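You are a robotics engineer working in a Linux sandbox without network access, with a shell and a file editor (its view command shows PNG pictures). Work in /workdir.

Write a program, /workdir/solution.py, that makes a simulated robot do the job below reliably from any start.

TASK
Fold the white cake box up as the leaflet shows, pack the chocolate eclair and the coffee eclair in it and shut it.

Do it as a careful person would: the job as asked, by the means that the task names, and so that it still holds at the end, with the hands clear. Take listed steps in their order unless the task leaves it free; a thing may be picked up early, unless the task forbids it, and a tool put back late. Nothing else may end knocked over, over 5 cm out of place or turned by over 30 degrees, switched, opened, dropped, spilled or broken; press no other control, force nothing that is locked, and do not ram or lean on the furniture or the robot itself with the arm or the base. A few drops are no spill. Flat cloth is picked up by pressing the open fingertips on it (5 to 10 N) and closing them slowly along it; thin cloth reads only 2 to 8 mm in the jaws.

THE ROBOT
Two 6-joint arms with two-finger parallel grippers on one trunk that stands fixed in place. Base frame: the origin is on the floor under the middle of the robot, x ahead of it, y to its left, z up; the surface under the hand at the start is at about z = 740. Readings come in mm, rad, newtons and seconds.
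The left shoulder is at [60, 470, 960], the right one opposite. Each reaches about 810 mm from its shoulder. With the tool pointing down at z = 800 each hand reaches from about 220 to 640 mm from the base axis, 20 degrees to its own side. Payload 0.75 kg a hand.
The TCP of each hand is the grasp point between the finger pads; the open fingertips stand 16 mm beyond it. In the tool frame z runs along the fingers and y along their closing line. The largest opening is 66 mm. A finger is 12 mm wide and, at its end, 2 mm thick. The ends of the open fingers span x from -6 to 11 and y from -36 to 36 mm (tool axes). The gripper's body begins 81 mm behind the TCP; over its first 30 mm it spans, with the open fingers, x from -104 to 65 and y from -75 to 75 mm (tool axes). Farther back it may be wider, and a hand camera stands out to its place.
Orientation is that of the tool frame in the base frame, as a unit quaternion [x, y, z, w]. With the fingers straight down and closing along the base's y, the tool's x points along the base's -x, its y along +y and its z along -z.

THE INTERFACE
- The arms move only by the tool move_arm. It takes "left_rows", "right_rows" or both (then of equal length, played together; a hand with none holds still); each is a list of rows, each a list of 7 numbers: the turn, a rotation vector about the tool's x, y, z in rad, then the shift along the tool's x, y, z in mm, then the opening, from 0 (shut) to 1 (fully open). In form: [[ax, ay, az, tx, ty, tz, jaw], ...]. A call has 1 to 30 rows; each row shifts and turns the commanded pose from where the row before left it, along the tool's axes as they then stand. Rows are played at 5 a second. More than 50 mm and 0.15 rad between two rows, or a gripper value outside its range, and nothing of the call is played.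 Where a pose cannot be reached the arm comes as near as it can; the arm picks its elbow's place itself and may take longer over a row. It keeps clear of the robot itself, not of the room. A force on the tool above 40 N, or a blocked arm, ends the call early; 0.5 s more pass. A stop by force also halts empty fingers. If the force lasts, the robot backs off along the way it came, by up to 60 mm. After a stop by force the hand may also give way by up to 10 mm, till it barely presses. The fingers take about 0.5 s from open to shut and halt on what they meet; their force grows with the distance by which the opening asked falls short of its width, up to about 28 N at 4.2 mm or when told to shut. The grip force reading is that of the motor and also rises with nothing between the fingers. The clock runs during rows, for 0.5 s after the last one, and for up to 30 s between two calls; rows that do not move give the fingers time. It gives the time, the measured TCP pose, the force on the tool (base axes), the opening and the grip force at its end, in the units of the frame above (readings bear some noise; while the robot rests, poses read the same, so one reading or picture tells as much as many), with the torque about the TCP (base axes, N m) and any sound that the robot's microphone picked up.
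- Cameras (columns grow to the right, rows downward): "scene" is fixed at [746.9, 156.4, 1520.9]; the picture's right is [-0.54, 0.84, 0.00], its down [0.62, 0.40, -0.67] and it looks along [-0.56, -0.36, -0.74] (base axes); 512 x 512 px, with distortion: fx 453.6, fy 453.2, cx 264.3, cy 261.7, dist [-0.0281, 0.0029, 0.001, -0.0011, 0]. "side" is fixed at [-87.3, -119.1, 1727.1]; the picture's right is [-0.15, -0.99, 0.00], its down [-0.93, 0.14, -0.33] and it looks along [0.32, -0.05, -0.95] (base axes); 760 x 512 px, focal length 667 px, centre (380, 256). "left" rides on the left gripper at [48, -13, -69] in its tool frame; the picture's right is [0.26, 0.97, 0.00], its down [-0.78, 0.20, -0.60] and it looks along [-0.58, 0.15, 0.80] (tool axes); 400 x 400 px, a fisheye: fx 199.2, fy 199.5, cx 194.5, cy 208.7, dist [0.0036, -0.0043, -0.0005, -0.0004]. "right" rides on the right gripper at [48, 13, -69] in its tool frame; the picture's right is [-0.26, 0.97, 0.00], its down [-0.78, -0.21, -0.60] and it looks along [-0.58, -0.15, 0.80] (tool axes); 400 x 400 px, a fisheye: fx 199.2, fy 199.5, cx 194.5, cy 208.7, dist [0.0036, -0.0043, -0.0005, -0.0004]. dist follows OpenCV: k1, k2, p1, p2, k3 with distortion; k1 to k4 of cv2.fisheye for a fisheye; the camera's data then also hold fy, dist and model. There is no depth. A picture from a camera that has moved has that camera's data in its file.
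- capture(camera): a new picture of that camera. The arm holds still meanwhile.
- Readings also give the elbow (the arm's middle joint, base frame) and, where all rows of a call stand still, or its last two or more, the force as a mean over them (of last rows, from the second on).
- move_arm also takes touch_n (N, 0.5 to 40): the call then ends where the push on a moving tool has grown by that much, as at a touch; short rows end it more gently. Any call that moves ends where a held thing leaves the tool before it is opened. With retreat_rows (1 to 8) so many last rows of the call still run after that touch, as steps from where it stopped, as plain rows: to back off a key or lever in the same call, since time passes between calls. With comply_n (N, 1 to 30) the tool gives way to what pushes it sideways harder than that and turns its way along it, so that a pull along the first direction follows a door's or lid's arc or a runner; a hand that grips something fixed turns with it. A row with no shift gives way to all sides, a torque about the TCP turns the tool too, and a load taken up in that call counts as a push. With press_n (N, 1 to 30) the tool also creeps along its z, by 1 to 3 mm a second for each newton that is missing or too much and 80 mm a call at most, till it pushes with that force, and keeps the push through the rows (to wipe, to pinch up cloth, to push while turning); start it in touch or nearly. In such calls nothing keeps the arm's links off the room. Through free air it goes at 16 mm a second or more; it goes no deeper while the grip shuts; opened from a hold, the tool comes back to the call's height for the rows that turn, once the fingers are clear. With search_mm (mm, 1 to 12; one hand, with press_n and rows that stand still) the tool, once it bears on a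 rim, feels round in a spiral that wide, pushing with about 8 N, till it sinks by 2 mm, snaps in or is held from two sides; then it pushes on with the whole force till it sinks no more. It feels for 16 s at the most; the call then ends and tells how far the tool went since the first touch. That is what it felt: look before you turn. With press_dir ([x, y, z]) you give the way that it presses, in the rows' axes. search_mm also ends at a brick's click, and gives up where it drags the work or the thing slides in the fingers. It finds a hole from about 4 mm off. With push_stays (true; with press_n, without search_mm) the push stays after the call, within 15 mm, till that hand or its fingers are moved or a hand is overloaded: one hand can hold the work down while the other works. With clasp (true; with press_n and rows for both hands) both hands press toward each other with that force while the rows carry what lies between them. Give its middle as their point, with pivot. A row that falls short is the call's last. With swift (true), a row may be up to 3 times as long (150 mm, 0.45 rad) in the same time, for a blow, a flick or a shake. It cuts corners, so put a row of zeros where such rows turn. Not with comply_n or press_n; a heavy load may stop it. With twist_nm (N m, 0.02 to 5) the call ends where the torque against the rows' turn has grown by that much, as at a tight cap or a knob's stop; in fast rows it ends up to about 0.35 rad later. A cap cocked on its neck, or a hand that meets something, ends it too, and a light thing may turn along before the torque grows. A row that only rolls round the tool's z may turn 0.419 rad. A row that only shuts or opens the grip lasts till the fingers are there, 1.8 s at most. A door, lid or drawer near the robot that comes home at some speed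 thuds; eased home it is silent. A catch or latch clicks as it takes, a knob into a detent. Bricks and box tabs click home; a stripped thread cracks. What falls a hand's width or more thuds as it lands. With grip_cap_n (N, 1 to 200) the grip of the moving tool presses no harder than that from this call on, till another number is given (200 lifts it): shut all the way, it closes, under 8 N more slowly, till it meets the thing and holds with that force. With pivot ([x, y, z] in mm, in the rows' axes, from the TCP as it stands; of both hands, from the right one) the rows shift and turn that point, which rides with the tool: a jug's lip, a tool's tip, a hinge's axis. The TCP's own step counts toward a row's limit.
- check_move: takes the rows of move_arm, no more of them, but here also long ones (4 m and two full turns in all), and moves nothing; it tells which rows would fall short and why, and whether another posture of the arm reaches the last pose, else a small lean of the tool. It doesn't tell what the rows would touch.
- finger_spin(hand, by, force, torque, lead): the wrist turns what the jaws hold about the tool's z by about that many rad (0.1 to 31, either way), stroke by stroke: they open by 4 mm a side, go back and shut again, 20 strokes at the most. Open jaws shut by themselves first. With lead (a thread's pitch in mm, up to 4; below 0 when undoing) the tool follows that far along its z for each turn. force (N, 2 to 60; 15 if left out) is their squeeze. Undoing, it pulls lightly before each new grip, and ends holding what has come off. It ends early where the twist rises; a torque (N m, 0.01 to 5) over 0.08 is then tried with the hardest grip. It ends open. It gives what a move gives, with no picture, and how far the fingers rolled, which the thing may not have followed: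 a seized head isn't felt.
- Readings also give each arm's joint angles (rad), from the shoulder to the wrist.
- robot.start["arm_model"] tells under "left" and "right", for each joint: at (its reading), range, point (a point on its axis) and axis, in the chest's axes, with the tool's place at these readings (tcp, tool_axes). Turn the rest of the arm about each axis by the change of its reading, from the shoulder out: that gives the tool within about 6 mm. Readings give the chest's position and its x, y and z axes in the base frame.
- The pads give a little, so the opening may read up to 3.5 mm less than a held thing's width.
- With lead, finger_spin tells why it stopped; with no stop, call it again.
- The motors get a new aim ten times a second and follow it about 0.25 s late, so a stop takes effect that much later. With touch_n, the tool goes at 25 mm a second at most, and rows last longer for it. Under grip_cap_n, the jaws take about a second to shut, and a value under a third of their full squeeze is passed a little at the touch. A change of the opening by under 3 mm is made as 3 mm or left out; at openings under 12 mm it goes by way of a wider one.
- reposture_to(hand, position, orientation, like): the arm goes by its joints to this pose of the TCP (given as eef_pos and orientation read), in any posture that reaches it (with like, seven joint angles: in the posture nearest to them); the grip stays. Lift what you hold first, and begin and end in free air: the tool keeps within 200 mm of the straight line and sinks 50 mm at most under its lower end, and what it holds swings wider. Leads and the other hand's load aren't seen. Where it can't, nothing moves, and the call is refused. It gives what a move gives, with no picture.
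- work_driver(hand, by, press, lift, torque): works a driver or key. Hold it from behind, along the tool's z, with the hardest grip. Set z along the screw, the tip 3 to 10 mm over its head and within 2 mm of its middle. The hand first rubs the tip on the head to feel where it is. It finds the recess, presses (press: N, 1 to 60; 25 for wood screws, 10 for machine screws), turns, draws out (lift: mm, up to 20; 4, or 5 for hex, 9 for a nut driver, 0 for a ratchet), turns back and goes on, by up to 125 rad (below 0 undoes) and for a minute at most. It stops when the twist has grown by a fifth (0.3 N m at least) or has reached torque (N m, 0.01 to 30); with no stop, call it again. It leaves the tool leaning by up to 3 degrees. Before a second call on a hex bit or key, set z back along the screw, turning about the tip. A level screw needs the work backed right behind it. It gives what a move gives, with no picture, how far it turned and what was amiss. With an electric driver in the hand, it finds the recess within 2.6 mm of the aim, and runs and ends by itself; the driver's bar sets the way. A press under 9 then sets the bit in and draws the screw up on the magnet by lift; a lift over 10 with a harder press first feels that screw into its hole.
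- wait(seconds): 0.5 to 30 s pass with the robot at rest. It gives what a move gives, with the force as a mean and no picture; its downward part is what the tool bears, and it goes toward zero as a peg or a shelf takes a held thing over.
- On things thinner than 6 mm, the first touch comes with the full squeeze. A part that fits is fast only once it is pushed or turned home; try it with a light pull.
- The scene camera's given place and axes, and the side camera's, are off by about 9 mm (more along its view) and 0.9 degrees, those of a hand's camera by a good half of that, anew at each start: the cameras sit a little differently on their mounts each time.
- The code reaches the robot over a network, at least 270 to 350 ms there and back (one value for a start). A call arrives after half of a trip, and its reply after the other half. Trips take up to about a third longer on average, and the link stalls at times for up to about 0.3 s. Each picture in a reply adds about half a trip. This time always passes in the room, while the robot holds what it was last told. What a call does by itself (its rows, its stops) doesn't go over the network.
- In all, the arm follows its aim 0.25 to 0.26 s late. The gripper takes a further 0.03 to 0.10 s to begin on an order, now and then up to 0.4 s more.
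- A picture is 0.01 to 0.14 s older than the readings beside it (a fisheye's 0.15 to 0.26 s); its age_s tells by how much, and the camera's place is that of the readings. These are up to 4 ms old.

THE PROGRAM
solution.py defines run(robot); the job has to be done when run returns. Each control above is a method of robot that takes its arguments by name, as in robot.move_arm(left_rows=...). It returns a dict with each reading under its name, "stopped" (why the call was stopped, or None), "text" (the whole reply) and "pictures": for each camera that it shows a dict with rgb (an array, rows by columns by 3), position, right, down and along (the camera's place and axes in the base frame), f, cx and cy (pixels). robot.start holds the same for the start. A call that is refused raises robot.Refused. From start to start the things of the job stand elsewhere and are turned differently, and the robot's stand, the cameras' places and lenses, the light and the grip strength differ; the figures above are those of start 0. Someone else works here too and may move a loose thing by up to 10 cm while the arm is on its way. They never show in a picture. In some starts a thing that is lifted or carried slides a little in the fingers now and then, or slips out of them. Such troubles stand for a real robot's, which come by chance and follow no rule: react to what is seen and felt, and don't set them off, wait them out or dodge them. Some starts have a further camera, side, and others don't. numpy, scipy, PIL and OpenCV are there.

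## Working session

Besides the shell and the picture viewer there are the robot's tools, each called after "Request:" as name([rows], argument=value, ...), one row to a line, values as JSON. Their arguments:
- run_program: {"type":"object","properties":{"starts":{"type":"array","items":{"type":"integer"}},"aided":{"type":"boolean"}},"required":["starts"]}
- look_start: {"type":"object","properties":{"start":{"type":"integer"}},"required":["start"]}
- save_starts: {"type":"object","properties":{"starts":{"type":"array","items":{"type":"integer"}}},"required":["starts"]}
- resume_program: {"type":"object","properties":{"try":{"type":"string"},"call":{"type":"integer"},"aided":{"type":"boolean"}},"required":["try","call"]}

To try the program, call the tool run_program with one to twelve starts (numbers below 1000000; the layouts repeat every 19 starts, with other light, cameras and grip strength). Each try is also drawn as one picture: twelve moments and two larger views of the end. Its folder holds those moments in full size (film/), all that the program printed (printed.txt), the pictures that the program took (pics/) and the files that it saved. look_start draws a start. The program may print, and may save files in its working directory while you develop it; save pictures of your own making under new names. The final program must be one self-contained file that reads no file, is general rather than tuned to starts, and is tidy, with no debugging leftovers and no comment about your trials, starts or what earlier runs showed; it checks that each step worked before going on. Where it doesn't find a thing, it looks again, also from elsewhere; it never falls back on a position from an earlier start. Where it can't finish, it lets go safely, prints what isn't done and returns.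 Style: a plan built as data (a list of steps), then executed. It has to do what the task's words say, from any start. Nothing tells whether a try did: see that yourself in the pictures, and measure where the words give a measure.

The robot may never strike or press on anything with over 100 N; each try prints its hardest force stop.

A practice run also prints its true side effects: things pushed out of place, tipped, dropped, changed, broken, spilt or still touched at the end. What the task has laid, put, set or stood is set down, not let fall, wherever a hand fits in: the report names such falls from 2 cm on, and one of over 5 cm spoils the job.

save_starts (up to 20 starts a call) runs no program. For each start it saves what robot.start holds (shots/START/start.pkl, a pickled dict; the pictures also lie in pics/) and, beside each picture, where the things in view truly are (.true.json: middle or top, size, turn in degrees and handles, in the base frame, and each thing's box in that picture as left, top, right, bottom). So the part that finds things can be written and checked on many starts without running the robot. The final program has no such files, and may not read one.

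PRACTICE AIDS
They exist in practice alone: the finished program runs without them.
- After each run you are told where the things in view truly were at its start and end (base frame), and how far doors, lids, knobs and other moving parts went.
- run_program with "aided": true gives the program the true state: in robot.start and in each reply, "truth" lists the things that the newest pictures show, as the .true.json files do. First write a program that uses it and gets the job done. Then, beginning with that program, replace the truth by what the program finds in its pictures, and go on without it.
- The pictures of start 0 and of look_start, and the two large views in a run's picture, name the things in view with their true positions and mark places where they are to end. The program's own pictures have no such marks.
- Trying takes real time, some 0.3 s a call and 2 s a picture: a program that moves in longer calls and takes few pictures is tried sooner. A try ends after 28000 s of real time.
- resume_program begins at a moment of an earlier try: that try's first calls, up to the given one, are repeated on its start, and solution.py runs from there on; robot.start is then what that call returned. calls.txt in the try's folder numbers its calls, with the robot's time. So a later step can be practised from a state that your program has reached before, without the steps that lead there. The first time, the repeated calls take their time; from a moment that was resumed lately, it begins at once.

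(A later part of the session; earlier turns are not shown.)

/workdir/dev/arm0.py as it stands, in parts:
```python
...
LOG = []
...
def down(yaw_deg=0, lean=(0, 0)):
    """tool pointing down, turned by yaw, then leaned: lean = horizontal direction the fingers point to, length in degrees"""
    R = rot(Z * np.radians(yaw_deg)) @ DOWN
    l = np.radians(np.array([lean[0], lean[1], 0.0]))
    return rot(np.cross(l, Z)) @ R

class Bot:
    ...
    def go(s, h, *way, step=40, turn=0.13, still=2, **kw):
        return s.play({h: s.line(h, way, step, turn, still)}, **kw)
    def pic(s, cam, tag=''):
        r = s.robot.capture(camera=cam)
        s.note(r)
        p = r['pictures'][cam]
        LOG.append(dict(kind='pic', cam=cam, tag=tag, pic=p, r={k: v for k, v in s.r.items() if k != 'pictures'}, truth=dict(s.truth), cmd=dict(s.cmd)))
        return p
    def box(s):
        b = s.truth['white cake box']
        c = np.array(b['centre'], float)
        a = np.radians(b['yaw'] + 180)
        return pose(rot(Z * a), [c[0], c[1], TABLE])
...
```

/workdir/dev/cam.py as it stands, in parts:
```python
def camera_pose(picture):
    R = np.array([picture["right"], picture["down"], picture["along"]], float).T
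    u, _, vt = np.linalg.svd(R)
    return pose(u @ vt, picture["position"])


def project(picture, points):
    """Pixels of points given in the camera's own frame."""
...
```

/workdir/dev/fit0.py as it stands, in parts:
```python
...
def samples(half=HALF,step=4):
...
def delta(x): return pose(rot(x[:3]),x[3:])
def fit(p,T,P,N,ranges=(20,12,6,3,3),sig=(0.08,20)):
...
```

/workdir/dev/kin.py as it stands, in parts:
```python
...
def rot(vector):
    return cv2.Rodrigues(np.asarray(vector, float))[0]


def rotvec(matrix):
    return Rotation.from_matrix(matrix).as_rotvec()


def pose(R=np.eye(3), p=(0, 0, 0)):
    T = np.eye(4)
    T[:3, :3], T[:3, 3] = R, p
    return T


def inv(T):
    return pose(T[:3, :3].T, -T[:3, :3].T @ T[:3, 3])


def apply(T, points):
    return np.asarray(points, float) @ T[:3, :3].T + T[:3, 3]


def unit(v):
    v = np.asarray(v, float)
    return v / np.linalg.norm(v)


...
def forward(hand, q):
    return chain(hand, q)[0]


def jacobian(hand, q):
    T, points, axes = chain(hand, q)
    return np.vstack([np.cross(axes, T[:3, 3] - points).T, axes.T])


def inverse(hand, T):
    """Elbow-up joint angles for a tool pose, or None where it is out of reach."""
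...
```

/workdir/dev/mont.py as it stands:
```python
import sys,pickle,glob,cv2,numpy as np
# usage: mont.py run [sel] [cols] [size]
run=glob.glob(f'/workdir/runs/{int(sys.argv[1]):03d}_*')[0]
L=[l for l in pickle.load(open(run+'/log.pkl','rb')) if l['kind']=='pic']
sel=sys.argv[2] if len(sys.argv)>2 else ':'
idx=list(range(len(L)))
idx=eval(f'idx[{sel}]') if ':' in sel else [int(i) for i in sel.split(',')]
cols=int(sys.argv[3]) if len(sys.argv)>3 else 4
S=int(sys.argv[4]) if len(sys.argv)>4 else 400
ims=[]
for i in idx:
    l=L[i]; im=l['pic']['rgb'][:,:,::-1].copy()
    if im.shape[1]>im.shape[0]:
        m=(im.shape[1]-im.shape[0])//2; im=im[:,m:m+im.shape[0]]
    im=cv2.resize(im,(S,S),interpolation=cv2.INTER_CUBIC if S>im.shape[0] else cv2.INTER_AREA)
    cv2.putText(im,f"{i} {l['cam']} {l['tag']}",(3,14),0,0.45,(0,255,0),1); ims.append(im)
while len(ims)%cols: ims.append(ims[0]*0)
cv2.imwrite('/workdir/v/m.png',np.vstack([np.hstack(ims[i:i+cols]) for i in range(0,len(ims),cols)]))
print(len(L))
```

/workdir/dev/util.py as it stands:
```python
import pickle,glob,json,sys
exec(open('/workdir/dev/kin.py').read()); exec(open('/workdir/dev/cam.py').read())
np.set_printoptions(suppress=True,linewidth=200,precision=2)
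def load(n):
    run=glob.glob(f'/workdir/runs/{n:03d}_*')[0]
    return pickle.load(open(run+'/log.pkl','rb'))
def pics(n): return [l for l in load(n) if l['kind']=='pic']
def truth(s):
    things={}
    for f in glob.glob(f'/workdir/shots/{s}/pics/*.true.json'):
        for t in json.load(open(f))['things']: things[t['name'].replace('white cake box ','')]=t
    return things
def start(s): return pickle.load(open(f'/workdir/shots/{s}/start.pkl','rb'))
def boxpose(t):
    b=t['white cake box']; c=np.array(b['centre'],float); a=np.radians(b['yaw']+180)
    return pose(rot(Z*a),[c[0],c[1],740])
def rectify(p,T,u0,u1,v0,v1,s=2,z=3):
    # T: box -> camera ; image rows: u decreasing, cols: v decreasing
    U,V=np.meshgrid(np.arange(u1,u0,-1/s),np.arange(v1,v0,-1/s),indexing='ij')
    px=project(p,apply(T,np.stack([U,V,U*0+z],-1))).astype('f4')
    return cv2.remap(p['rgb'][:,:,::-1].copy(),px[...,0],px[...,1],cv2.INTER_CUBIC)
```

View /workdir/v/m.png

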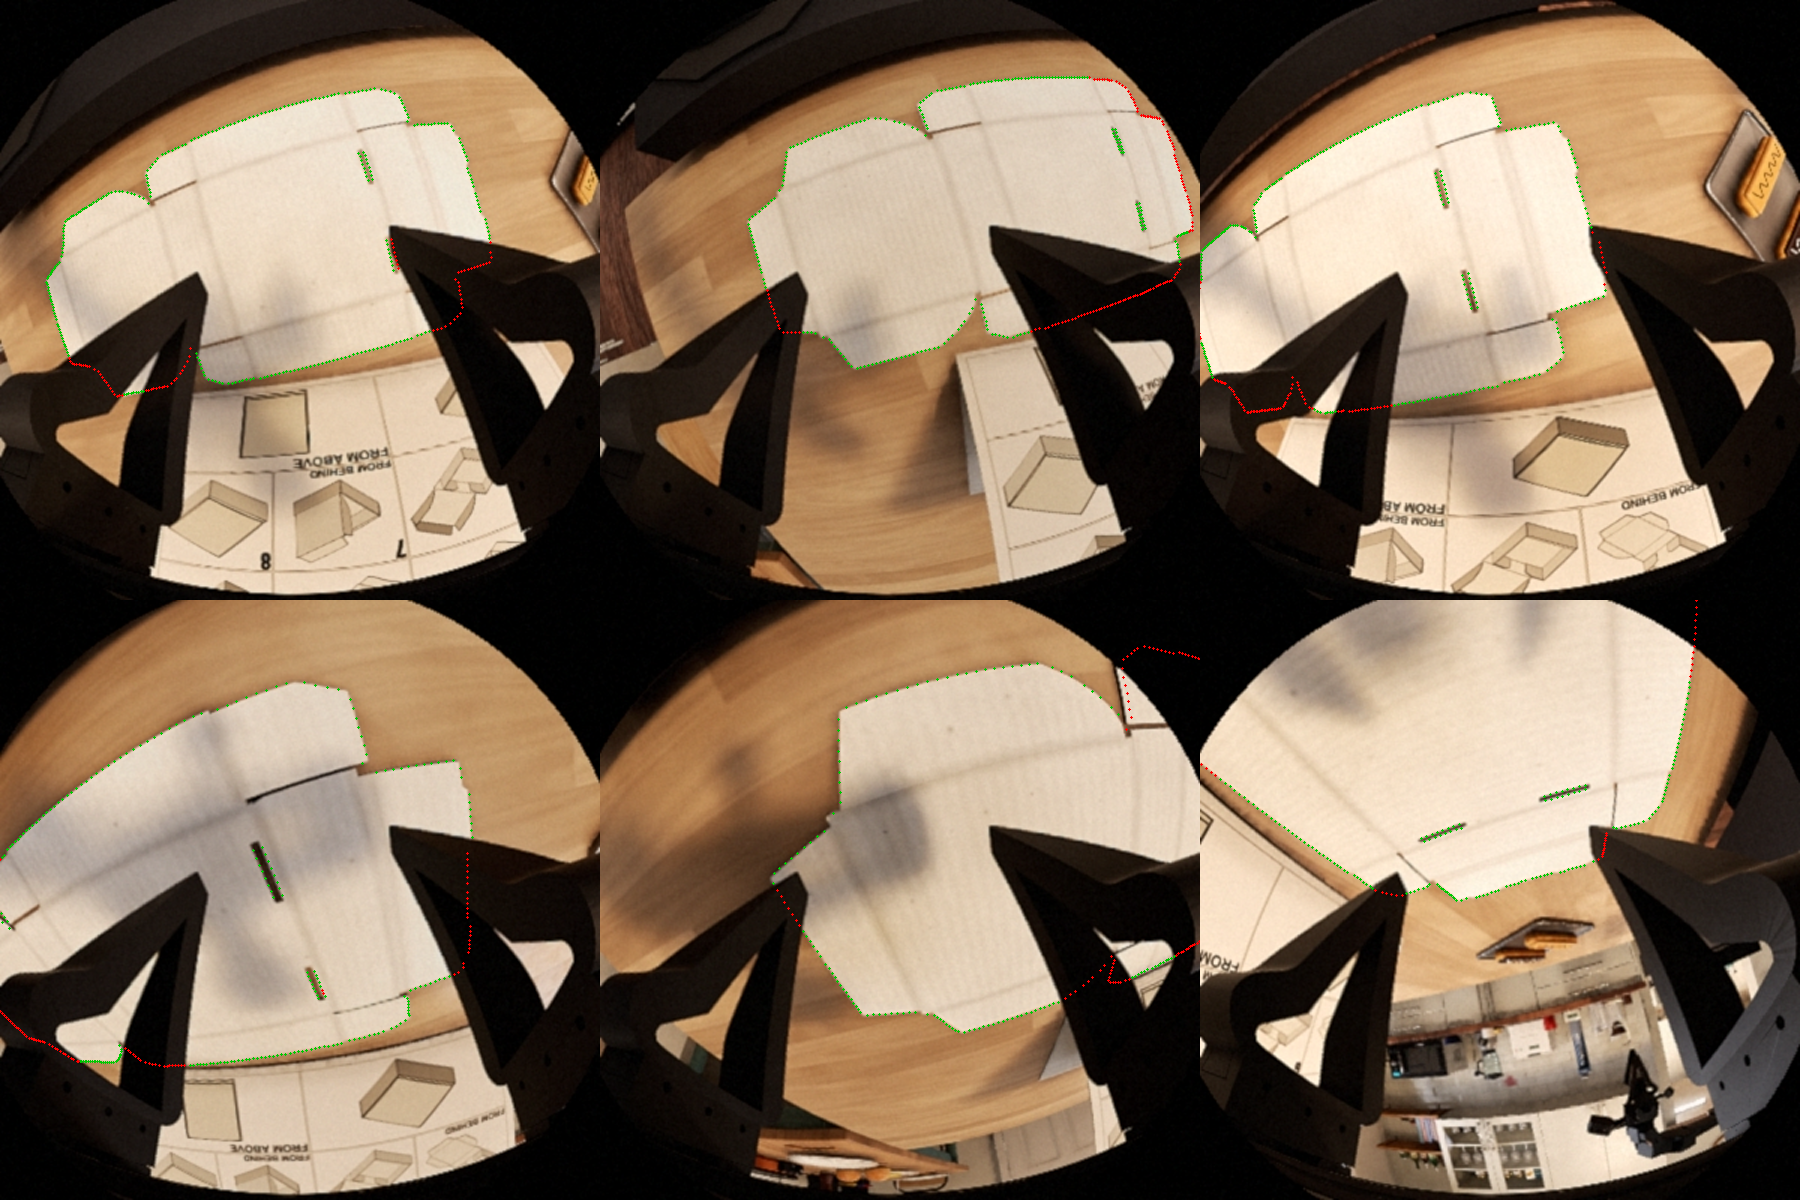

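```bash
cd /workdir; cat > dev/cal0.py <<'E'
exec(open('/workdir/dev/util.py').read()); exec(open('/workdir/dev/fit0.py').read())
from scipy.optimize import least_squares
P,N=samples()
obs=[]
for i,l in enumerate(pics(3)[2:19]):
    if i==7: continue
    p=l['pic']; B=boxpose(l['truth']); C=camera_pose(p); r=l['r']
    T,good,res,tgt=fit(p,inv(C)@B,P,N)
    px=project(p,apply(T,P)); t=project(p,apply(T,P+np.cross(Z,N)))-px; t/=np.linalg.norm(t,axis=1,keepdims=True); n=t[:,::-1]*[1,-1]
    q=np.delete(r['right_joint angles'],2); Tt=pose(Rotation.from_quat(r['right_orientation']).as_matrix(),r['right_eef_pos'])
    qc=inverse('right',l['cmd']['right'])
    obs.append(dict(p=p,P=P[good],tgt=tgt[good],n=n[good],q=q,Tt=Tt,M=inv(Tt)@C,T=T,qc=qc,tag=l['tag'],f=r['right_mean force'],tq=r['right_ft_torque']))
M0=obs[0]['M']; print(M0)
def model(x,o):
    return forward('right',o['q']+x[:6])@inv(forward('right',o['q']))@o['Tt']@M0@delta(x[6:12])
def f(x):
    Bx=B@pose(rot(Z*x[12]),[x[13],x[14],0])
    out=[((project(o['p'],apply(inv(model(x,o))@Bx,o['P']))-o['tgt'])*o['n']).sum(1)/np.sqrt(len(o['P']))*3 for o in obs]
    return np.concatenate(out+[x/np.array([.05]*6+[.01]*3+[4]*3+[.005,.5,.5])])
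s=least_squares(f,np.zeros(15),x_scale=[.01]*9+[1]*3+[.01,1,1]); x=s.x
print(np.degrees(x[:6]),np.degrees(x[6:9]),x[9:12],np.degrees(x[12]),x[13:])
Bx=B@pose(rot(Z*x[12]),[x[13],x[14],0])
for o in obs:
    C=model(x,o); Ct=Bx@inv(o['T']); E=Ct@inv(C)
    J=jacobian('right',o['q']); d=np.r_[apply(E,o['Tt'][:3,3])-o['Tt'][:3,3],rotvec(E[:3,:3])]
    print(o['tag'].ljust(24),'tcp',d[:3].round(1),'rot',np.degrees(d[3:]).round(1),'dq',np.degrees(np.linalg.solve(J,d)).round(1),'qc-q',np.degrees(o['qc']-o['q']).round(2),'tau',(J.T@np.r_[np.array(o['f'])/1000,o['tq']]).round(2))
E
python3 dev/cal0.py
```

```text
[[ -0.26  -0.78  -0.58  48.17]
 [  0.97  -0.21  -0.15  11.35]
 [  0.    -0.6    0.8  -69.96]
 [  0.     0.     0.     1.  ]]
[-1.08 -0.32  0.3   2.8   0.14  1.77] [-0.2   0.35  0.4 ] [-0.58  3.07 -0.04] -0.8180101060786978 [0.03 0.53]
40,0,200,0,(-25, 0)      tcp [ 1.7 -1.1 -0.4] rot [0.2 0.3 0.1] dq [-0.3  0.3 -0.4  0.1  0.3 -0.4] qc-q [ 0.05  0.32 -1.07 -0.21  0.89  0.07] tau [ 0.5   0.81  3.4  -0.37  1.96  0.04]
40,-200,200,0,(-25, 0)   tcp [-1.1 -1.8 -1.7] rot [ 0.4 -0.2 -0. ] dq [-0.4 -0.2  0.7  0.2 -0.6 -0.5] qc-q [ 0.39 -0.97 -0.38 -0.66  0.3   0.65] tau [-0.29  0.35 -3.38  0.15 -2.15 -0.  ]
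40,120,150,0,(-25, 0)    tcp [ 1.3 -1.4 -0.3] rot [0.2 0.3 0.1] dq [-0.3  0.2 -0.3  0.2  0.3 -0.4] qc-q [ 0.17  0.89 -0.86  0.12  0.04  0.62] tau [ 1.15  1.32  3.74 -0.19  3.07  0.03]
40,-80,260,0,(-30, 0)    tcp [ 1.5 -1.1 -1.3] rot [0.2 0.2 0. ] dq [-0.3  0.3 -0.2  0.1  0.  -0.4] qc-q [ 0.1  -1.53  0.96 -0.69  0.12  0.13] tau [-0.76  0.25 -3.57  0.18 -2.99 -0.03]
-60,100,60,0,(0, 0)      tcp [-0.9 -0.4 -0.2] rot [ 0.  -0.2 -0.1] dq [ 0.1 -0.1  0.3 -0.2 -0.3  0.3] qc-q [-0.45  0.39  0.35 -0.11 -0.59 -0.2 ] tau [ 0.07 -0.34  1.37 -0.04  1.26 -0.02]
20,100,60,0,(0, 0)       tcp [ 0.   0.  -0.2] rot [-0.3 -0.1 -0.4] dq [ 0.1  0.1 -0.2 -0.4  0.2  0.7] qc-q [-0.17 -0.21  1.05 -0.17 -0.75 -0.26] tau [-0.11  0.65  3.35 -0.16  2.   -0.06]
20,-100,60,0,(0, 0)      tcp [-0.3  0.2 -0.2] rot [ 0.1 -0.4  0.3] dq [ 0.1 -0.2  0.3 -0.2 -0.5 -0.1] qc-q [-0.32 -1.16  0.83 -0.92 -0.55  0.28] tau [ 0.05  0.53 -2.98 -0.03 -1.73 -0.04]
-60,-280,60,0,(0, 0)     tcp [-0.2  0.3 -1.4] rot [-0.4 -0.3  0.2] dq [ 0.4  0.1  0.3 -0.7 -0.8  0.9] qc-q [-0.42 -0.85 -0.11 -1.89  0.13  1.26] tau [ 0.08  0.31 -2.22 -0.05 -1.16 -0.05]
-60,-100,60,0,(0, 0)     tcp [0.2 0.1 0.5] rot [0.2 0.1 0.2] dq [-0.2 -0.1 -0.1  0.4  0.1 -0.6] qc-q [-0.08  0.3  -0.76 -1.09  0.9   0.86] tau [-0.02  0.38  2.62  0.06  1.15  0.05]
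0,0,100,90,(0, 0)        tcp [ 0.5 -0.5  0.2] rot [0.  0.2 0.1] dq [-0.2  0.1 -0.2  0.2  0.3 -0.4] qc-q [ 0.13  0.48 -0.27 -0.4  -0.12  0.1 ] tau [-0.03  0.39  3.07 -0.14  1.61 -0.06]
0,0,100,90,(0, 30)       tcp [-0.2 -0.6  0. ] rot [ 0.2 -0.  -0. ] dq [-0.2 -0.1  0.2  0.6 -0.  -0.7] qc-q [-0.43 -0.72  0.45  0.18 -0.32 -0.41] tau [-0.74  1.16 -2.56  0.24 -1.45 -0.07]
0,0,100,45,(30, 0)       tcp [-1.1 -1.4  1.5] rot [ 0.2  0.2 -0.3] dq [-0.1 -0.5  0.3  0.5  0.  -0.3] qc-q [ 0.01  0.3  -0.2  -0.66  0.38  0.66] tau [-0.71 -0.25  2.35  0.41  1.01  0.07]
0,-50,100,-90,(0, 0)     tcp [ 1.3 -0.2  0.1] rot [0.1 0.2 0. ] dq [-0.3  0.1 -0.3  0.3  0.2 -0.4] qc-q [-0.42 -1.05  0.71 -0.4  -0.37  0.28] tau [ 0.18  0.34 -3.31 -0.06 -2.11 -0.07]
0,-50,100,-45,(0, -20)   tcp [-0.4 -1.8 -0.3] rot [ 0.2 -0.   0.1] dq [-0.2 -0.3  0.5  0.  -0.4 -0.2] qc-q [-0.03  0.41  0.01 -0.7  -0.09 -0.03] tau [-0.48  0.54  3.21  0.37  1.65  0.09]
jaw0.5                   tcp [-0.  -0.3  0.6] rot [-0.   0.   0.1] dq [-0.  -0.1 -0.  -0.   0.1 -0.1] qc-q [-0.28 -0.83  0.53 -0.29 -0.41 -0.31] tau [ 0.06  1.01 -1.07 -0.04 -1.28 -0.03]
jaw0.0                   tcp [-1.3  0.1 -0. ] rot [-0.1 -0.2 -0.3] dq [ 0.2 -0.2  0.3 -0.3 -0.3  0.7] qc-q [-0.28 -0.72  0.42 -0.29 -0.29 -0.2 ] tau [ 0.1   0.85 -1.18 -0.01 -1.31 -0.02]
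```

```bash
cd /workdir; python3 - <<'E'
exec(open('/workdir/dev/util.py').read())
ims=[]
for s in range(0,19):
    st=start(s)
    for h in ('left','right'):
        p=st['pictures'][h]; Tt=pose(Rotation.from_quat(st[h+'_orientation']).as_matrix(),st[h+'_eef_pos']); M=inv(Tt)@camera_pose(p)
        if s<8: print(s,h,M[:3,3],np.degrees(rotvec(M[:3,:3])),p['f'],p['cx'],p['cy'],p['dist']*100)
        if h=='right' and s<6:
            im=cv2.resize(p['rgb'][130:330,70:330,::-1],None,fx=2.4,fy=2.4,interpolation=cv2.INTER_CUBIC)
            im=(255*(im/255)**0.6).astype('u1')
            for x in (-6,0,6,11):
                for y in (-33,33):
                    q=project(p,apply(inv(M),[x,y,16])); cv2.circle(im,tuple(((q-[70,130]+.5)*2.4).astype(int)),2,(0,0,255),-1)
            ims.append(im)
cv2.imwrite('v/m.png',np.vstack([np.hstack(ims[:3]),np.hstack(ims[3:6])]))
E
```

```text
0 left [ 48.01 -12.4  -70.5 ] [-31.12 -24.02  72.45] 199.2 194.5 208.7 [ 0.36 -0.43 -0.05 -0.04]
0 right [ 49.45  12.84 -70.22] [-25.74 -33.36 100.84] 199.2 194.5 208.7 [ 0.36 -0.43 -0.05 -0.04]
1 left [ 47.79 -12.83 -70.04] [-31.25 -23.93  72.4 ] 199.2 194.5 208.7 [ 0.36 -0.43 -0.05 -0.04]
1 right [ 47.45  11.41 -69.89] [-25.69 -33.26 100.87] 199.2 194.5 208.7 [ 0.36 -0.43 -0.05 -0.04]
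2 left [ 47.98 -13.14 -70.18] [-31.23 -23.8   72.43] 199.2 194.5 208.7 [ 0.36 -0.43 -0.05 -0.04]
2 right [ 48.29  11.29 -69.84] [-25.76 -33.32 100.82] 199.2 194.5 208.7 [ 0.36 -0.43 -0.05 -0.04]
3 left [ 47.61 -12.84 -70.38] [-31.18 -23.97  72.41] 199.2 194.5 208.7 [ 0.36 -0.43 -0.05 -0.04]
3 right [ 48.24  11.06 -69.85] [-25.75 -33.4  100.76] 199.2 194.5 208.7 [ 0.36 -0.43 -0.05 -0.04]
4 left [ 47.88 -12.41 -69.9 ] [-31.3  -24.06  72.38] 199.2 194.5 208.7 [ 0.36 -0.43 -0.05 -0.04]
4 right [ 48.15  13.74 -69.74] [-25.79 -33.51 100.77] 199.2 194.5 208.7 [ 0.36 -0.43 -0.05 -0.04]
5 left [ 48.22 -12.61 -70.  ] [-31.21 -24.01  72.32] 199.2 194.5 208.7 [ 0.36 -0.43 -0.05 -0.04]
5 right [ 49.36  12.52 -69.87] [-25.64 -33.24 100.74] 199.2 194.5 208.7 [ 0.36 -0.43 -0.05 -0.04]
6 left [ 47.48 -12.73 -70.03] [-31.11 -24.01  72.46] 199.2 194.5 208.7 [ 0.36 -0.43 -0.05 -0.04]
6 right [ 46.35  12.74 -70.1 ] [-25.6  -33.42 100.89] 199.2 194.5 208.7 [ 0.36 -0.43 -0.05 -0.04]
7 left [ 47.75 -12.85 -69.98] [-31.18 -23.98  72.42] 199.2 194.5 208.7 [ 0.36 -0.43 -0.05 -0.04]
7 right [ 48.01  11.55 -69.76] [-25.71 -33.5  100.83] 199.2 194.5 208.7 [ 0.36 -0.43 -0.05 -0.04]
```

View /workdir/v/m.png

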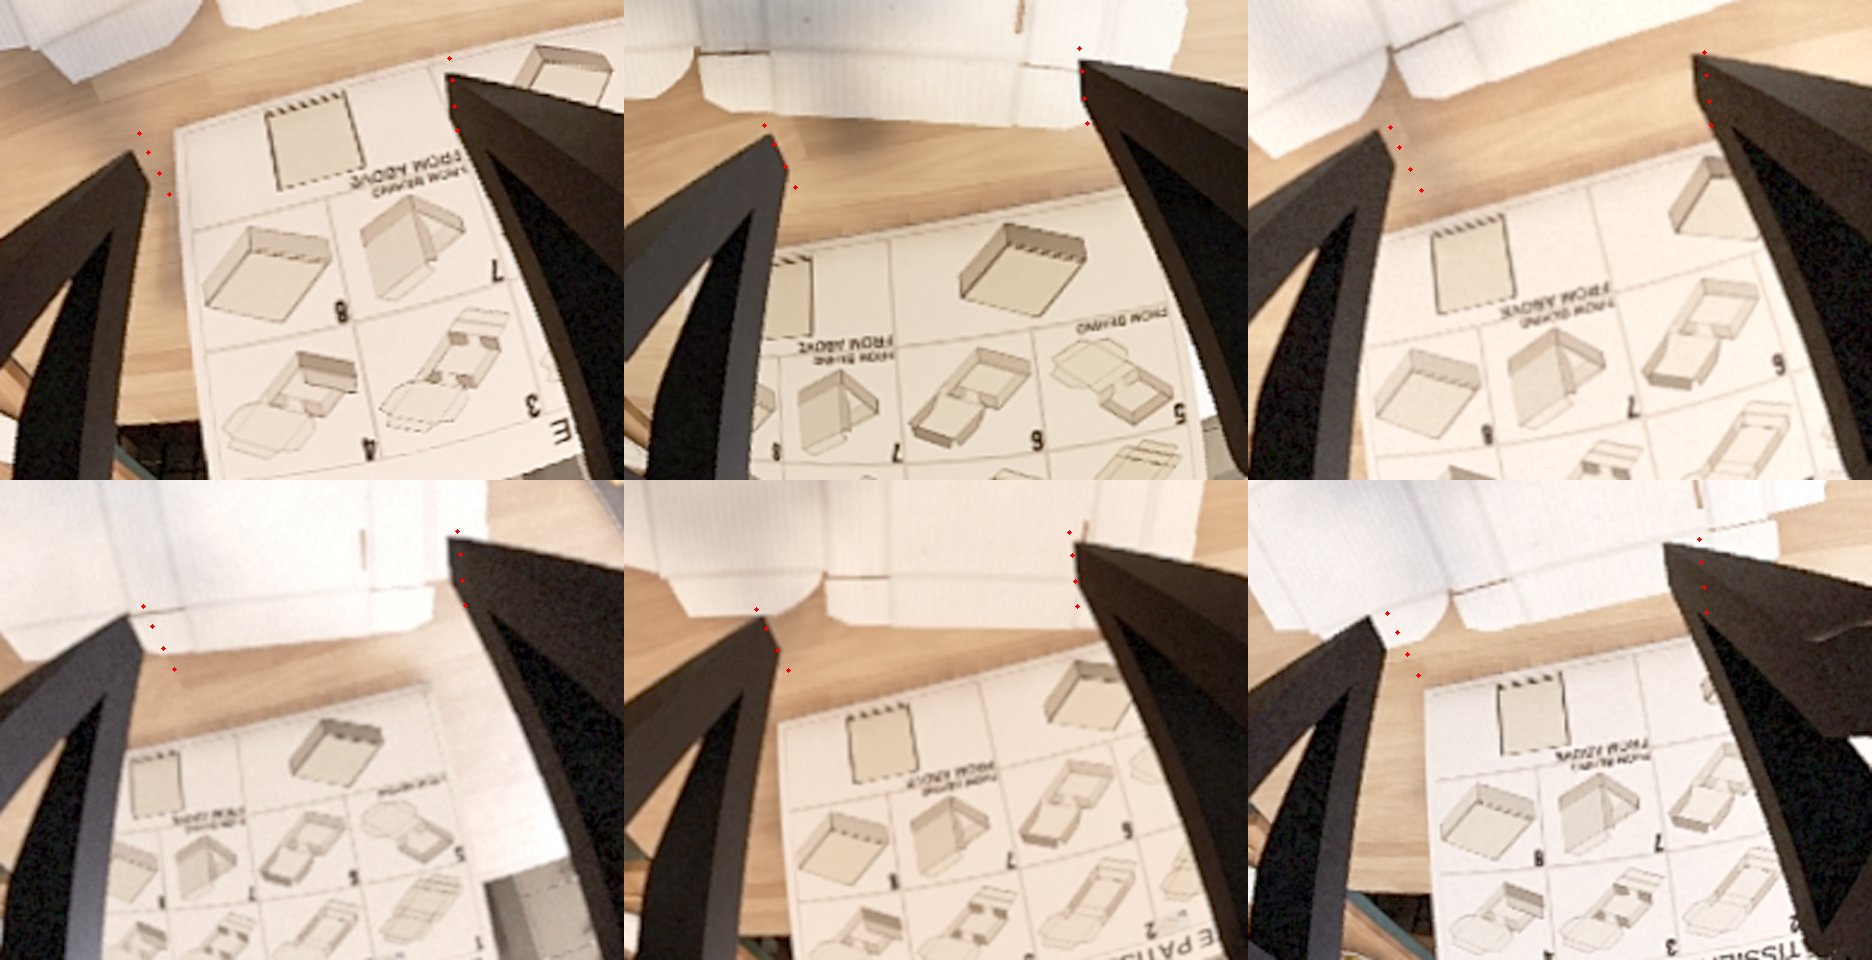

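```bash
cd /workdir; cat > dev/e2.py <<'E'
def frame(z,x):
    z=unit(z); x=unit(x-z*(z@np.array(x,float))); return np.column_stack([x,np.cross(z,x),z])
def main(robot):
    b = Bot(robot)
    B = b.box()
    b.go('left', pose(down(), [300,330,1000]))
    b.go('right', pose(down(), [300,-330,1000]))
    rng=np.random.default_rng(0)
    for h,sg in (('right',-1),('left',1)):
        for u,v,z,yaw,lean in [(30,-30,200,0,(-25,0)),(30,40*sg,130,0,(-30,-10*sg)),(0,0,130,-50*sg,(-10,-10*sg)),(0,30*sg,130,40*sg,(-15,0)),(-30,0,100,-90*sg,(0,-30*sg)),(-60,80*sg,80,0,(20,0)),(-20,50*sg,140,-140*sg,(0,10*sg))]:
            T=B@pose(down(yaw,lean),[u,v,z])
            if inverse(h,T) is None: print('skip',h,u,v,z); continue
            b.go(h,T,still=3); b.pic(h,f'{u},{v},{z},{yaw},{lean}')
        b.go(h,B@pose(down(-90*sg,(0,0)),[0,sg*(30 if sg>0 else 130),40]))
        for j in (1,0.7,0.45,0.2,0.0):
            b.go(h,(b.cmd[h],j),still=4); b.pic(h,f'jaw{j}')
        b.go(h,(B@pose(down(0),[0,50*sg,150]),1.0))
        b.go(h,pose(down(), [300,330*sg,1000]))
    # side views of the right gripper
    b.go('left', pose(down(-90,(0,-30)), [300,170,900]))
    for yaw in (0,90):
        b.go('right', pose(down(yaw), [300,-10,850])); b.pic('left',f'side{yaw}')
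    b.go('right', (pose(down(90), [300,-10,850]),0.0),still=4); b.pic('left',f'shut')
    b.go('right', (pose(down(0), [300,-10,850]),0.0),still=4); b.pic('left',f'shut')
    b.go('left', pose(down(), [300,330,1000]))
    b.go('right',(b.cmd['right'],1.0))
    LOG.append(dict(kind='mark'))
    for k in range(14):
        while True:
            T=pose(down(rng.uniform(-30,100),rng.uniform(-25,25,2)),[rng.uniform(270,400),rng.uniform(-350,0),rng.uniform(800,880)])
            if inverse('right',T) is not None: break
        b.go('right',T,still=3)
        for i in range(4):
            T2=pose(rot(rng.normal(0,0.04,3))@T[:3,:3],T[:3,3]+rng.normal(0,10,3))
            if inverse('right',T2) is not None: b.go('right',T2,step=4,still=3)
E
cat dev/kin.py dev/arm0.py dev/e2.py > solution.py
```

```text
(no output)
```

Request:
run_program(starts=[12], aided=true)

```text
start 12: the program ran to its end; ended at 323 s after 135 calls; force stops 0; side effects: none; picture: runs/004_start12/film.png
truly, at the start (base frame, mm): white cake box middle [284.0, -47.0, 741.0], turned -173.0 degrees; chocolate eclair middle [365.0, 324.0, 756.0], turned -164.0 degrees; white cake box inside top [284.0, -49.0, 743.0], turned -173.0 degrees; coffee eclair middle [292.0, 302.0, 756.0], turned -164.0 degrees; white cake box front wall middle [271.0, 63.0, 741.0], turned to -0.0 degrees (shut 90.0, open 0.0); white cake box wall top middle [267.0, 91.0, 741.0], turned to -0.0 degrees (shut 90.0, open 0.0); white cake box left side middle [389.0, -35.0, 741.0], turned to -0.0 degrees (shut 90.0, open 0.0); white cake box right side middle [178.0, -60.0, 741.0], turned to -0.0 degrees (shut 90.0, open 0.0); white cake box left front ear middle [376.0, 77.0, 741.0], turned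 to -0.0 degrees (shut 90.0, open 0.0); white cake box inner wall middle [264.0, 118.0, 741.0], turned to 0.0 degrees (shut 90.0, open 0.0); white cake box right front ear middle [165.0, 52.0, 741.0], turned to -0.0 degrees (shut 90.0, open 0.0); white cake box back wall middle [297.0, -158.0, 741.0], turned to -0.0 degrees (shut 90.0, open 0.0); small baking tray middle [328.0, 313.0, 745.0], turned -164.0 degrees; white cake box left back ear middle [402.0, -145.0, 741.0], turned to 0.0 degrees (shut 90.0, open 0.0); white cake box right back ear middle [191.0, -169.0, 741.0], turned to 0.0 degrees (shut 90.0, open 0.0); cake box leaflet middle [578.0, -92.0, 873.0], turned -85.0 degrees
truly, at the end (base frame, mm): white cake box middle [284.0, -47.0, 741.0], turned -173.0 degrees; chocolate eclair middle [365.0, 324.0, 756.0], turned -164.0 degrees; white cake box inside top [284.0, -49.0, 743.0], turned -173.0 degrees; coffee eclair middle [292.0, 302.0, 756.0], turned -164.0 degrees; white cake box lid middle [309.0, -263.0, 741.0], turned to 0.0 degrees (shut 90.0, open 0.0); white cake box lid flap middle [321.0, -364.0, 741.0], turned to 0.0 degrees (shut 90.0, open 0.0); white cake box left lid wing middle [405.0, -255.0, 741.0], turned to 0.0 degrees (shut 90.0, open 0.0); white cake box right lid wing middle [214.0, -277.0, 741.0], turned to 0.0 degrees (shut 90.0, open 0.0); white cake box back wall middle [297.0, -158.0, 741.0], turned to -0.0 degrees (shut 90.0, open 0.0); white cake box left back ear middle [402.0, -145.0, 741.0], turned to 0.0 degrees (shut 90.0, open 0.0); white cake box right back ear middle [191.0, -169.0, 741.0], turned to 0.0 degrees (shut 90.0, open 0.0); small baking tray middle [328.0, 313.0, 745.0], turned -164.0 degrees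; white cake box left side middle [389.0, -35.0, 741.0], turned to -0.0 degrees (shut 90.0, open 0.0); white cake box right side middle [178.0, -60.0, 741.0], turned to -0.0 degrees (shut 90.0, open 0.0); cake box leaflet middle [578.0, -92.0, 873.0], turned -85.0 degrees; white cake box inner wall middle [264.0, 118.0, 741.0], turned to 0.0 degrees (shut 90.0, open 0.0)
truly, parts that move: white cake box front wall turns from 90 (shut) to 0 (open) degrees: -0 at the start, -0 to -0 on the way, -0 at the end; white cake box wall top turns from 90 (shut) to 0 (open) degrees: -0 at the start, -0 to -0 on the way, -0 at the end; white cake box left side turns from 90 (shut) to 0 (open) degrees: -0 at the start, -0 to -0 on the way, -0 at the end; white cake box right side turns from 90 (shut) to 0 (open) degrees: -0 at the start, -0 to -0 on the way, -0 at the end; white cake box left front ear turns from 90 (shut) to 0 (open) degrees: -0 at the start, -0 to -0 on the way, -0 at the end; white cake box inner wall turns from 90 (shut) to 0 (open) degrees: 0 at the start, 0 to 0 on the way, 0 at the end; white cake box right front ear turns from 90 (shut) to 0 (open) degrees: -0 at the start, -0 to -0 on the way, -0 at the end; white cake box back wall turns from 90 (shut) to 0 (open) degrees: -0 at the start, -0 to -0 on the way, -0 at the end
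skip left 30 -30 200
```

```bash
cd /workdir; python3 dev/mont.py 4 23,24,25,26 2 700
```

```text
27
```

View /workdir/v/m.png

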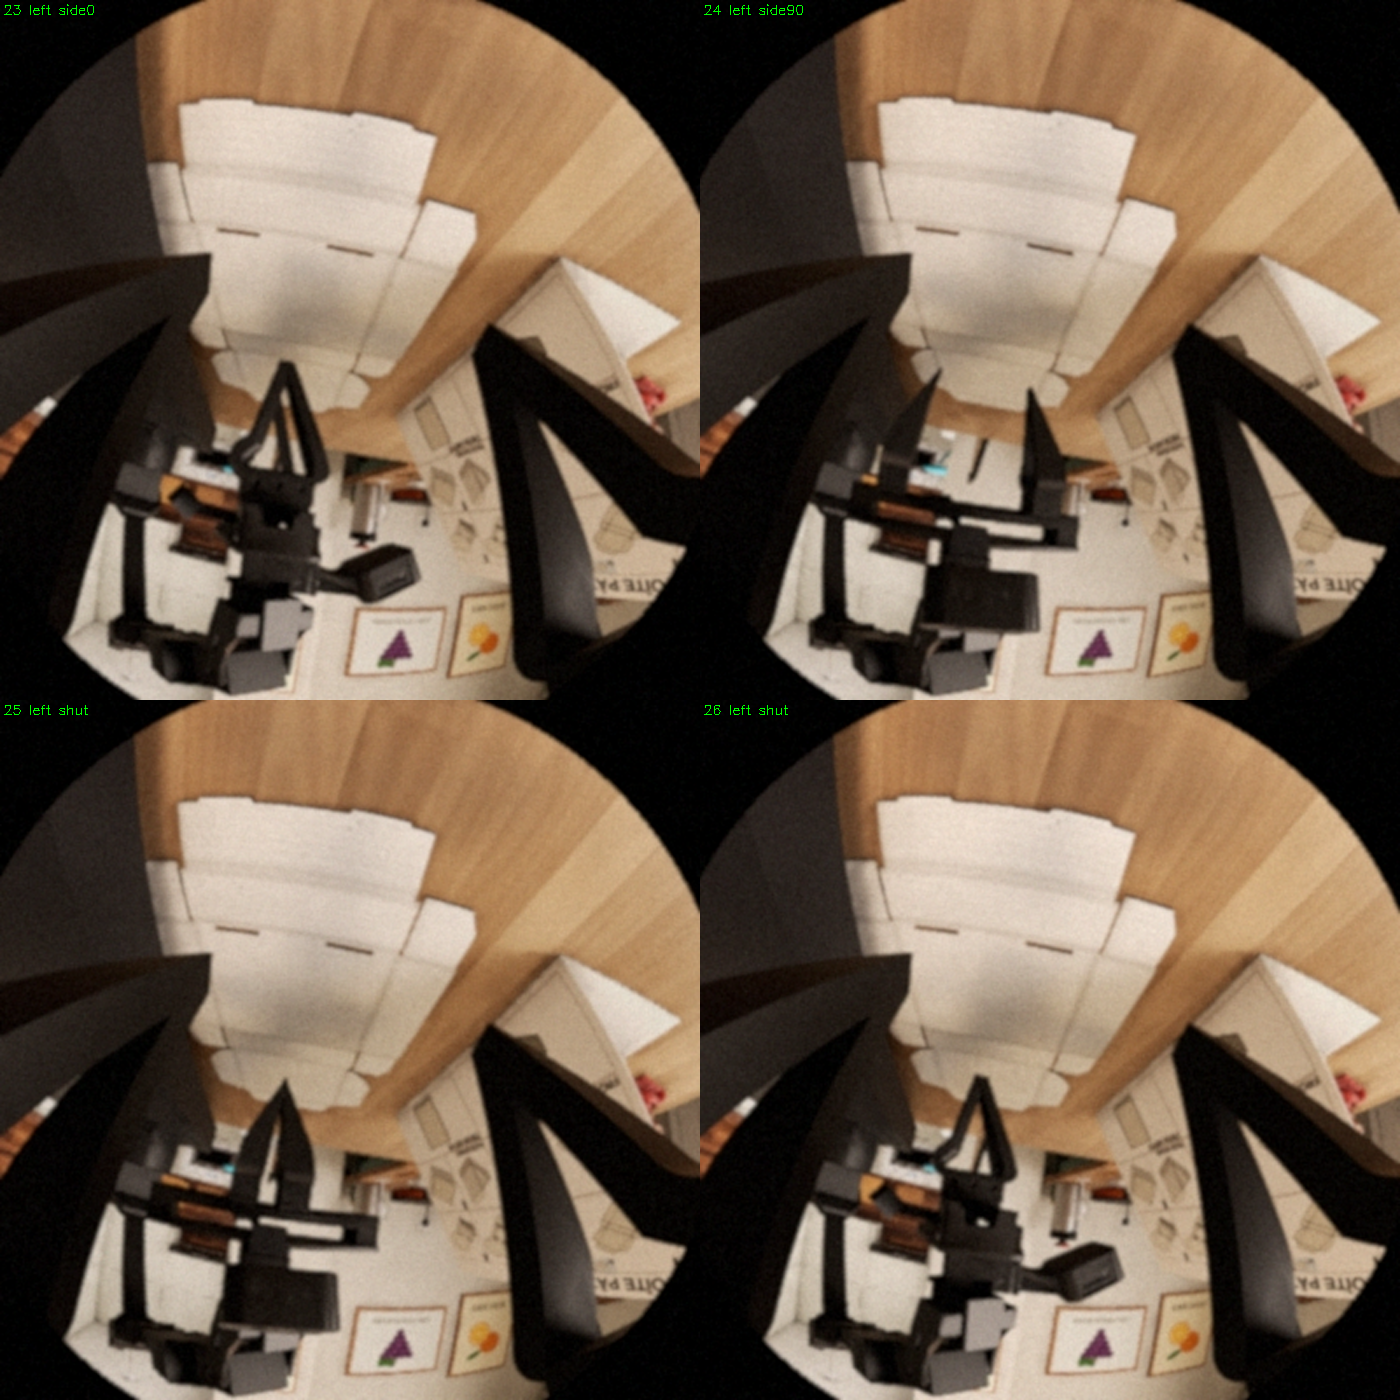

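```bash
cd /workdir; python3 - <<'E'
exec(open('/workdir/dev/util.py').read())
L=pics(4); ims=[]
for i,ax in ((26,0),(24,1),(25,1)):
    l=L[i]; p=l['pic']; r=l['r']; Tt=pose(Rotation.from_quat(r['right_orientation']).as_matrix(),r['right_eef_pos'])
    A,Zz=np.meshgrid(np.arange(-130,130,.45),np.arange(-200,50,.45))
    Pp=np.zeros(A.shape+(3,)); Pp[...,ax]=A; Pp[...,2]=Zz
    px=project(p,apply(inv(camera_pose(p))@Tt,Pp)).astype('f4')
    im=cv2.remap(p['rgb'][:,:,::-1].copy(),px[...,0],px[...,1],cv2.INTER_CUBIC); im=(255*(im/255)**0.6).astype('u1')
    for a in range(-120,121,20):
        for z in range(-180,41,20): cv2.circle(im,(int((a+130)/.45),int((z+200)/.45)),2 if a and z else 3,(0,0,255) if a and z else (255,0,0),-1)
    ims.append(im)
cv2.imwrite('v/m.png',np.hstack(ims))
# tracking
from scipy.optimize import least_squares
L=load(4); k=[i for i,l in enumerate(L) if l['kind']=='mark'][0]
M=[l for l in L[k:] if l['kind']=='move']
Q=np.array([np.delete(l['r']['right_joint angles'],2) for l in M]); C=[l['cmd']['right'] for l in M]
d=np.array([ (inv(forward('right',q))@pose(Rotation.from_quat(l['r']['right_orientation']).as_matrix(),l['r']['right_eef_pos']))[:3,3] for q,l in zip(Q,M)]); print('fk vs read',d.mean(0),d.std(0))
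d=np.array([ (-forward('right',q)[:3,3]+l['r']['right_eef_pos']) for q,l in zip(Q,M)]); print('fk vs read base',d.mean(0),d.std(0))
def f(x):
    E=pose(rot(x[:3]),[0,0,0]); E[:3,3]=x[3:6]+np.array([288,-10,1010])-E[:3,:3]@[288,-10,1010]
    Qc=np.array([inverse('right',E@T) for T in C]); s=np.tanh(np.diff(Qc,axis=0)/0.01)
    return np.degrees((Qc-Q)[1:]-s*x[6:12]-x[12:18]*np.array([0,1,1,1,1,0])).ravel()
s=least_squares(f,np.zeros(18),loss='soft_l1',f_scale=.1); x=s.x; print(np.degrees(x[:3]),x[3:6],np.degrees(x[6:12]),np.degrees(x[12:])); print(f(x).reshape(-1,6).std(0))
E=pose(rot(x[:3]),[0,0,0]); E[:3,3]=x[3:6]+np.array([288,-10,1010])-E[:3,:3]@[288,-10,1010]
Qc=np.array([inverse('right',E@T) for T in C])
for i in range(1,22): print(np.degrees(Qc[i]-Qc[i-1]).round(1),np.degrees(Qc[i]-Q[i]).round(2),M[i]['r']['right_mean force'])
print(start(12)['right_orientation'])
E
```

```text
fk vs read [ 0.26  0.08 -0.12] [0.31 0.33 0.31]
fk vs read base [-0.25 -0.2   0.13] [0.3  0.28 0.3 ]
[ 1.21 -0.34 -0.05] [-0.51  1.12 10.69] [0.14 0.68 0.37 0.11 0.22 0.18] [-516.6    -0.96   -0.28    0.08    0.06    0.  ]
[0.15 0.44 0.25 0.21 0.24 0.27]
[-0.5 -4.   7.   3.5 -4.6  0. ] [-0.13 -2.31  0.57  0.21 -0.12 -0.11] [6.74, 13.89, -2.81]
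[ 1.3  6.1 -8.9 -4.4  9.   4.4] [ 0.13 -0.57 -0.55 -0.13  0.44  0.06] [-7.36, -14.06, 0.33]
[-3.4 -1.9  0.9  2.3 -3.3 -7.2] [-0.19 -2.2   0.17  0.4  -0.19 -0.15] [9.33, 17.0, -2.98]
[ 2.5 -3.8  6.6  0.4 -5.   4.1] [ 0.06 -2.35  0.22  0.3  -0.42  0.18] [9.52, 16.92, -2.95]
[-13.8  -4.3  17.4  -9.  -19.4 -19.2] [-0.13 -2.07  0.27  0.13 -0.23 -0.6 ] [9.93, 11.33, -5.37]
[-1.6 -0.8 -1.4 -2.1  2.7 -2.9] [-0.08 -1.97 -0.33 -0.    0.2  -0.29] [0.26, 0.55, -6.11]
[ 1.7 -0.4 -1.1  5.3 -0.3  0.6] [ 0.06 -2.18 -0.21  0.24 -0.09  0.05] [2.78, 2.63, -5.18]
[-0.9 -1.7  6.   1.2 -4.3 -1.6] [-0.2  -2.08  0.37  0.13 -0.09 -0.16] [6.27, 7.35, -5.04]
[-0.1  4.7 -4.5 -6.2  3.9  2.5] [-0.17 -0.73 -0.38  0.11  0.39  0.08] [-7.93, -8.81, 1.82]
[ -6.6 -10.7  12.9   4.5   2.5  29.6] [-0.36 -1.86  0.29  0.13  0.01  0.22] [8.97, 7.89, -4.75]
[ 0.3 -3.5  4.3  3.8 -1.1 -3.6] [ 0.03 -1.85  0.31  0.12 -0.17  0.16] [9.33, 8.57, -4.17]
[ 0.7 -1.6  1.6 -4.5 -2.5  0.7] [ 0.17 -1.77  0.13 -0.12  0.11  0.46] [9.19, 7.77, -3.76]
[-1.9  7.2 -6.1  2.8  5.  -0.2] [-0.22 -0.31 -0.6   0.29  0.39  0.  ] [-7.92, -6.34, 0.95]
[-0.1 -1.  -4.3 -4.3  4.9  0.9] [-0.03 -1.46 -0.56 -0.36  0.3   0.15] [-1.31, -0.98, -4.94]
[-21.5 -26.7  41.5  48.5 -61.9  -5.6] [-0.1  -1.34  0.23  0.75 -0.09 -0.56] [9.04, 3.27, -3.41]
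[ 3.  -4.2  3.2 -2.9 -3.2  7.6] [ 0.36 -1.21  0.11 -0.39 -0.39  0.76] [9.29, 2.56, -3.09]
[ -3.5   0.5   0.4   4.9   2.2 -12.7] [-0.01 -0.63  0.1   0.26 -0.11 -0.17] [2.22, 1.63, -0.34]
[  3.3   3.5  -5.9 -18.3   1.8  22.6] [ 0.24 -0.42 -0.66 -0.31  0.34  0.44] [-7.05, -3.28, 0.01]
[ -3.3   0.1   0.4  19.4   1.2 -23.1] [ 0.01 -0.41 -0.16  0.1  -0.04  0.22] [-2.42, -0.07, 2.67]
[ 45.8  41.6 -60.3 -52.9  47.5 -35.8] [-0.15 -0.22 -0.54 -0.25  0.07 -0.29] [-5.92, -11.79, 1.44]
[ 0.7 -0.5  0.9 -0.4  3.1  1.8] [ 0.26 -0.82 -0.14 -0.    0.45  0.18] [2.34, 3.84, 0.3]
[-0.002, 1.0, -0.008, -0.003]
```

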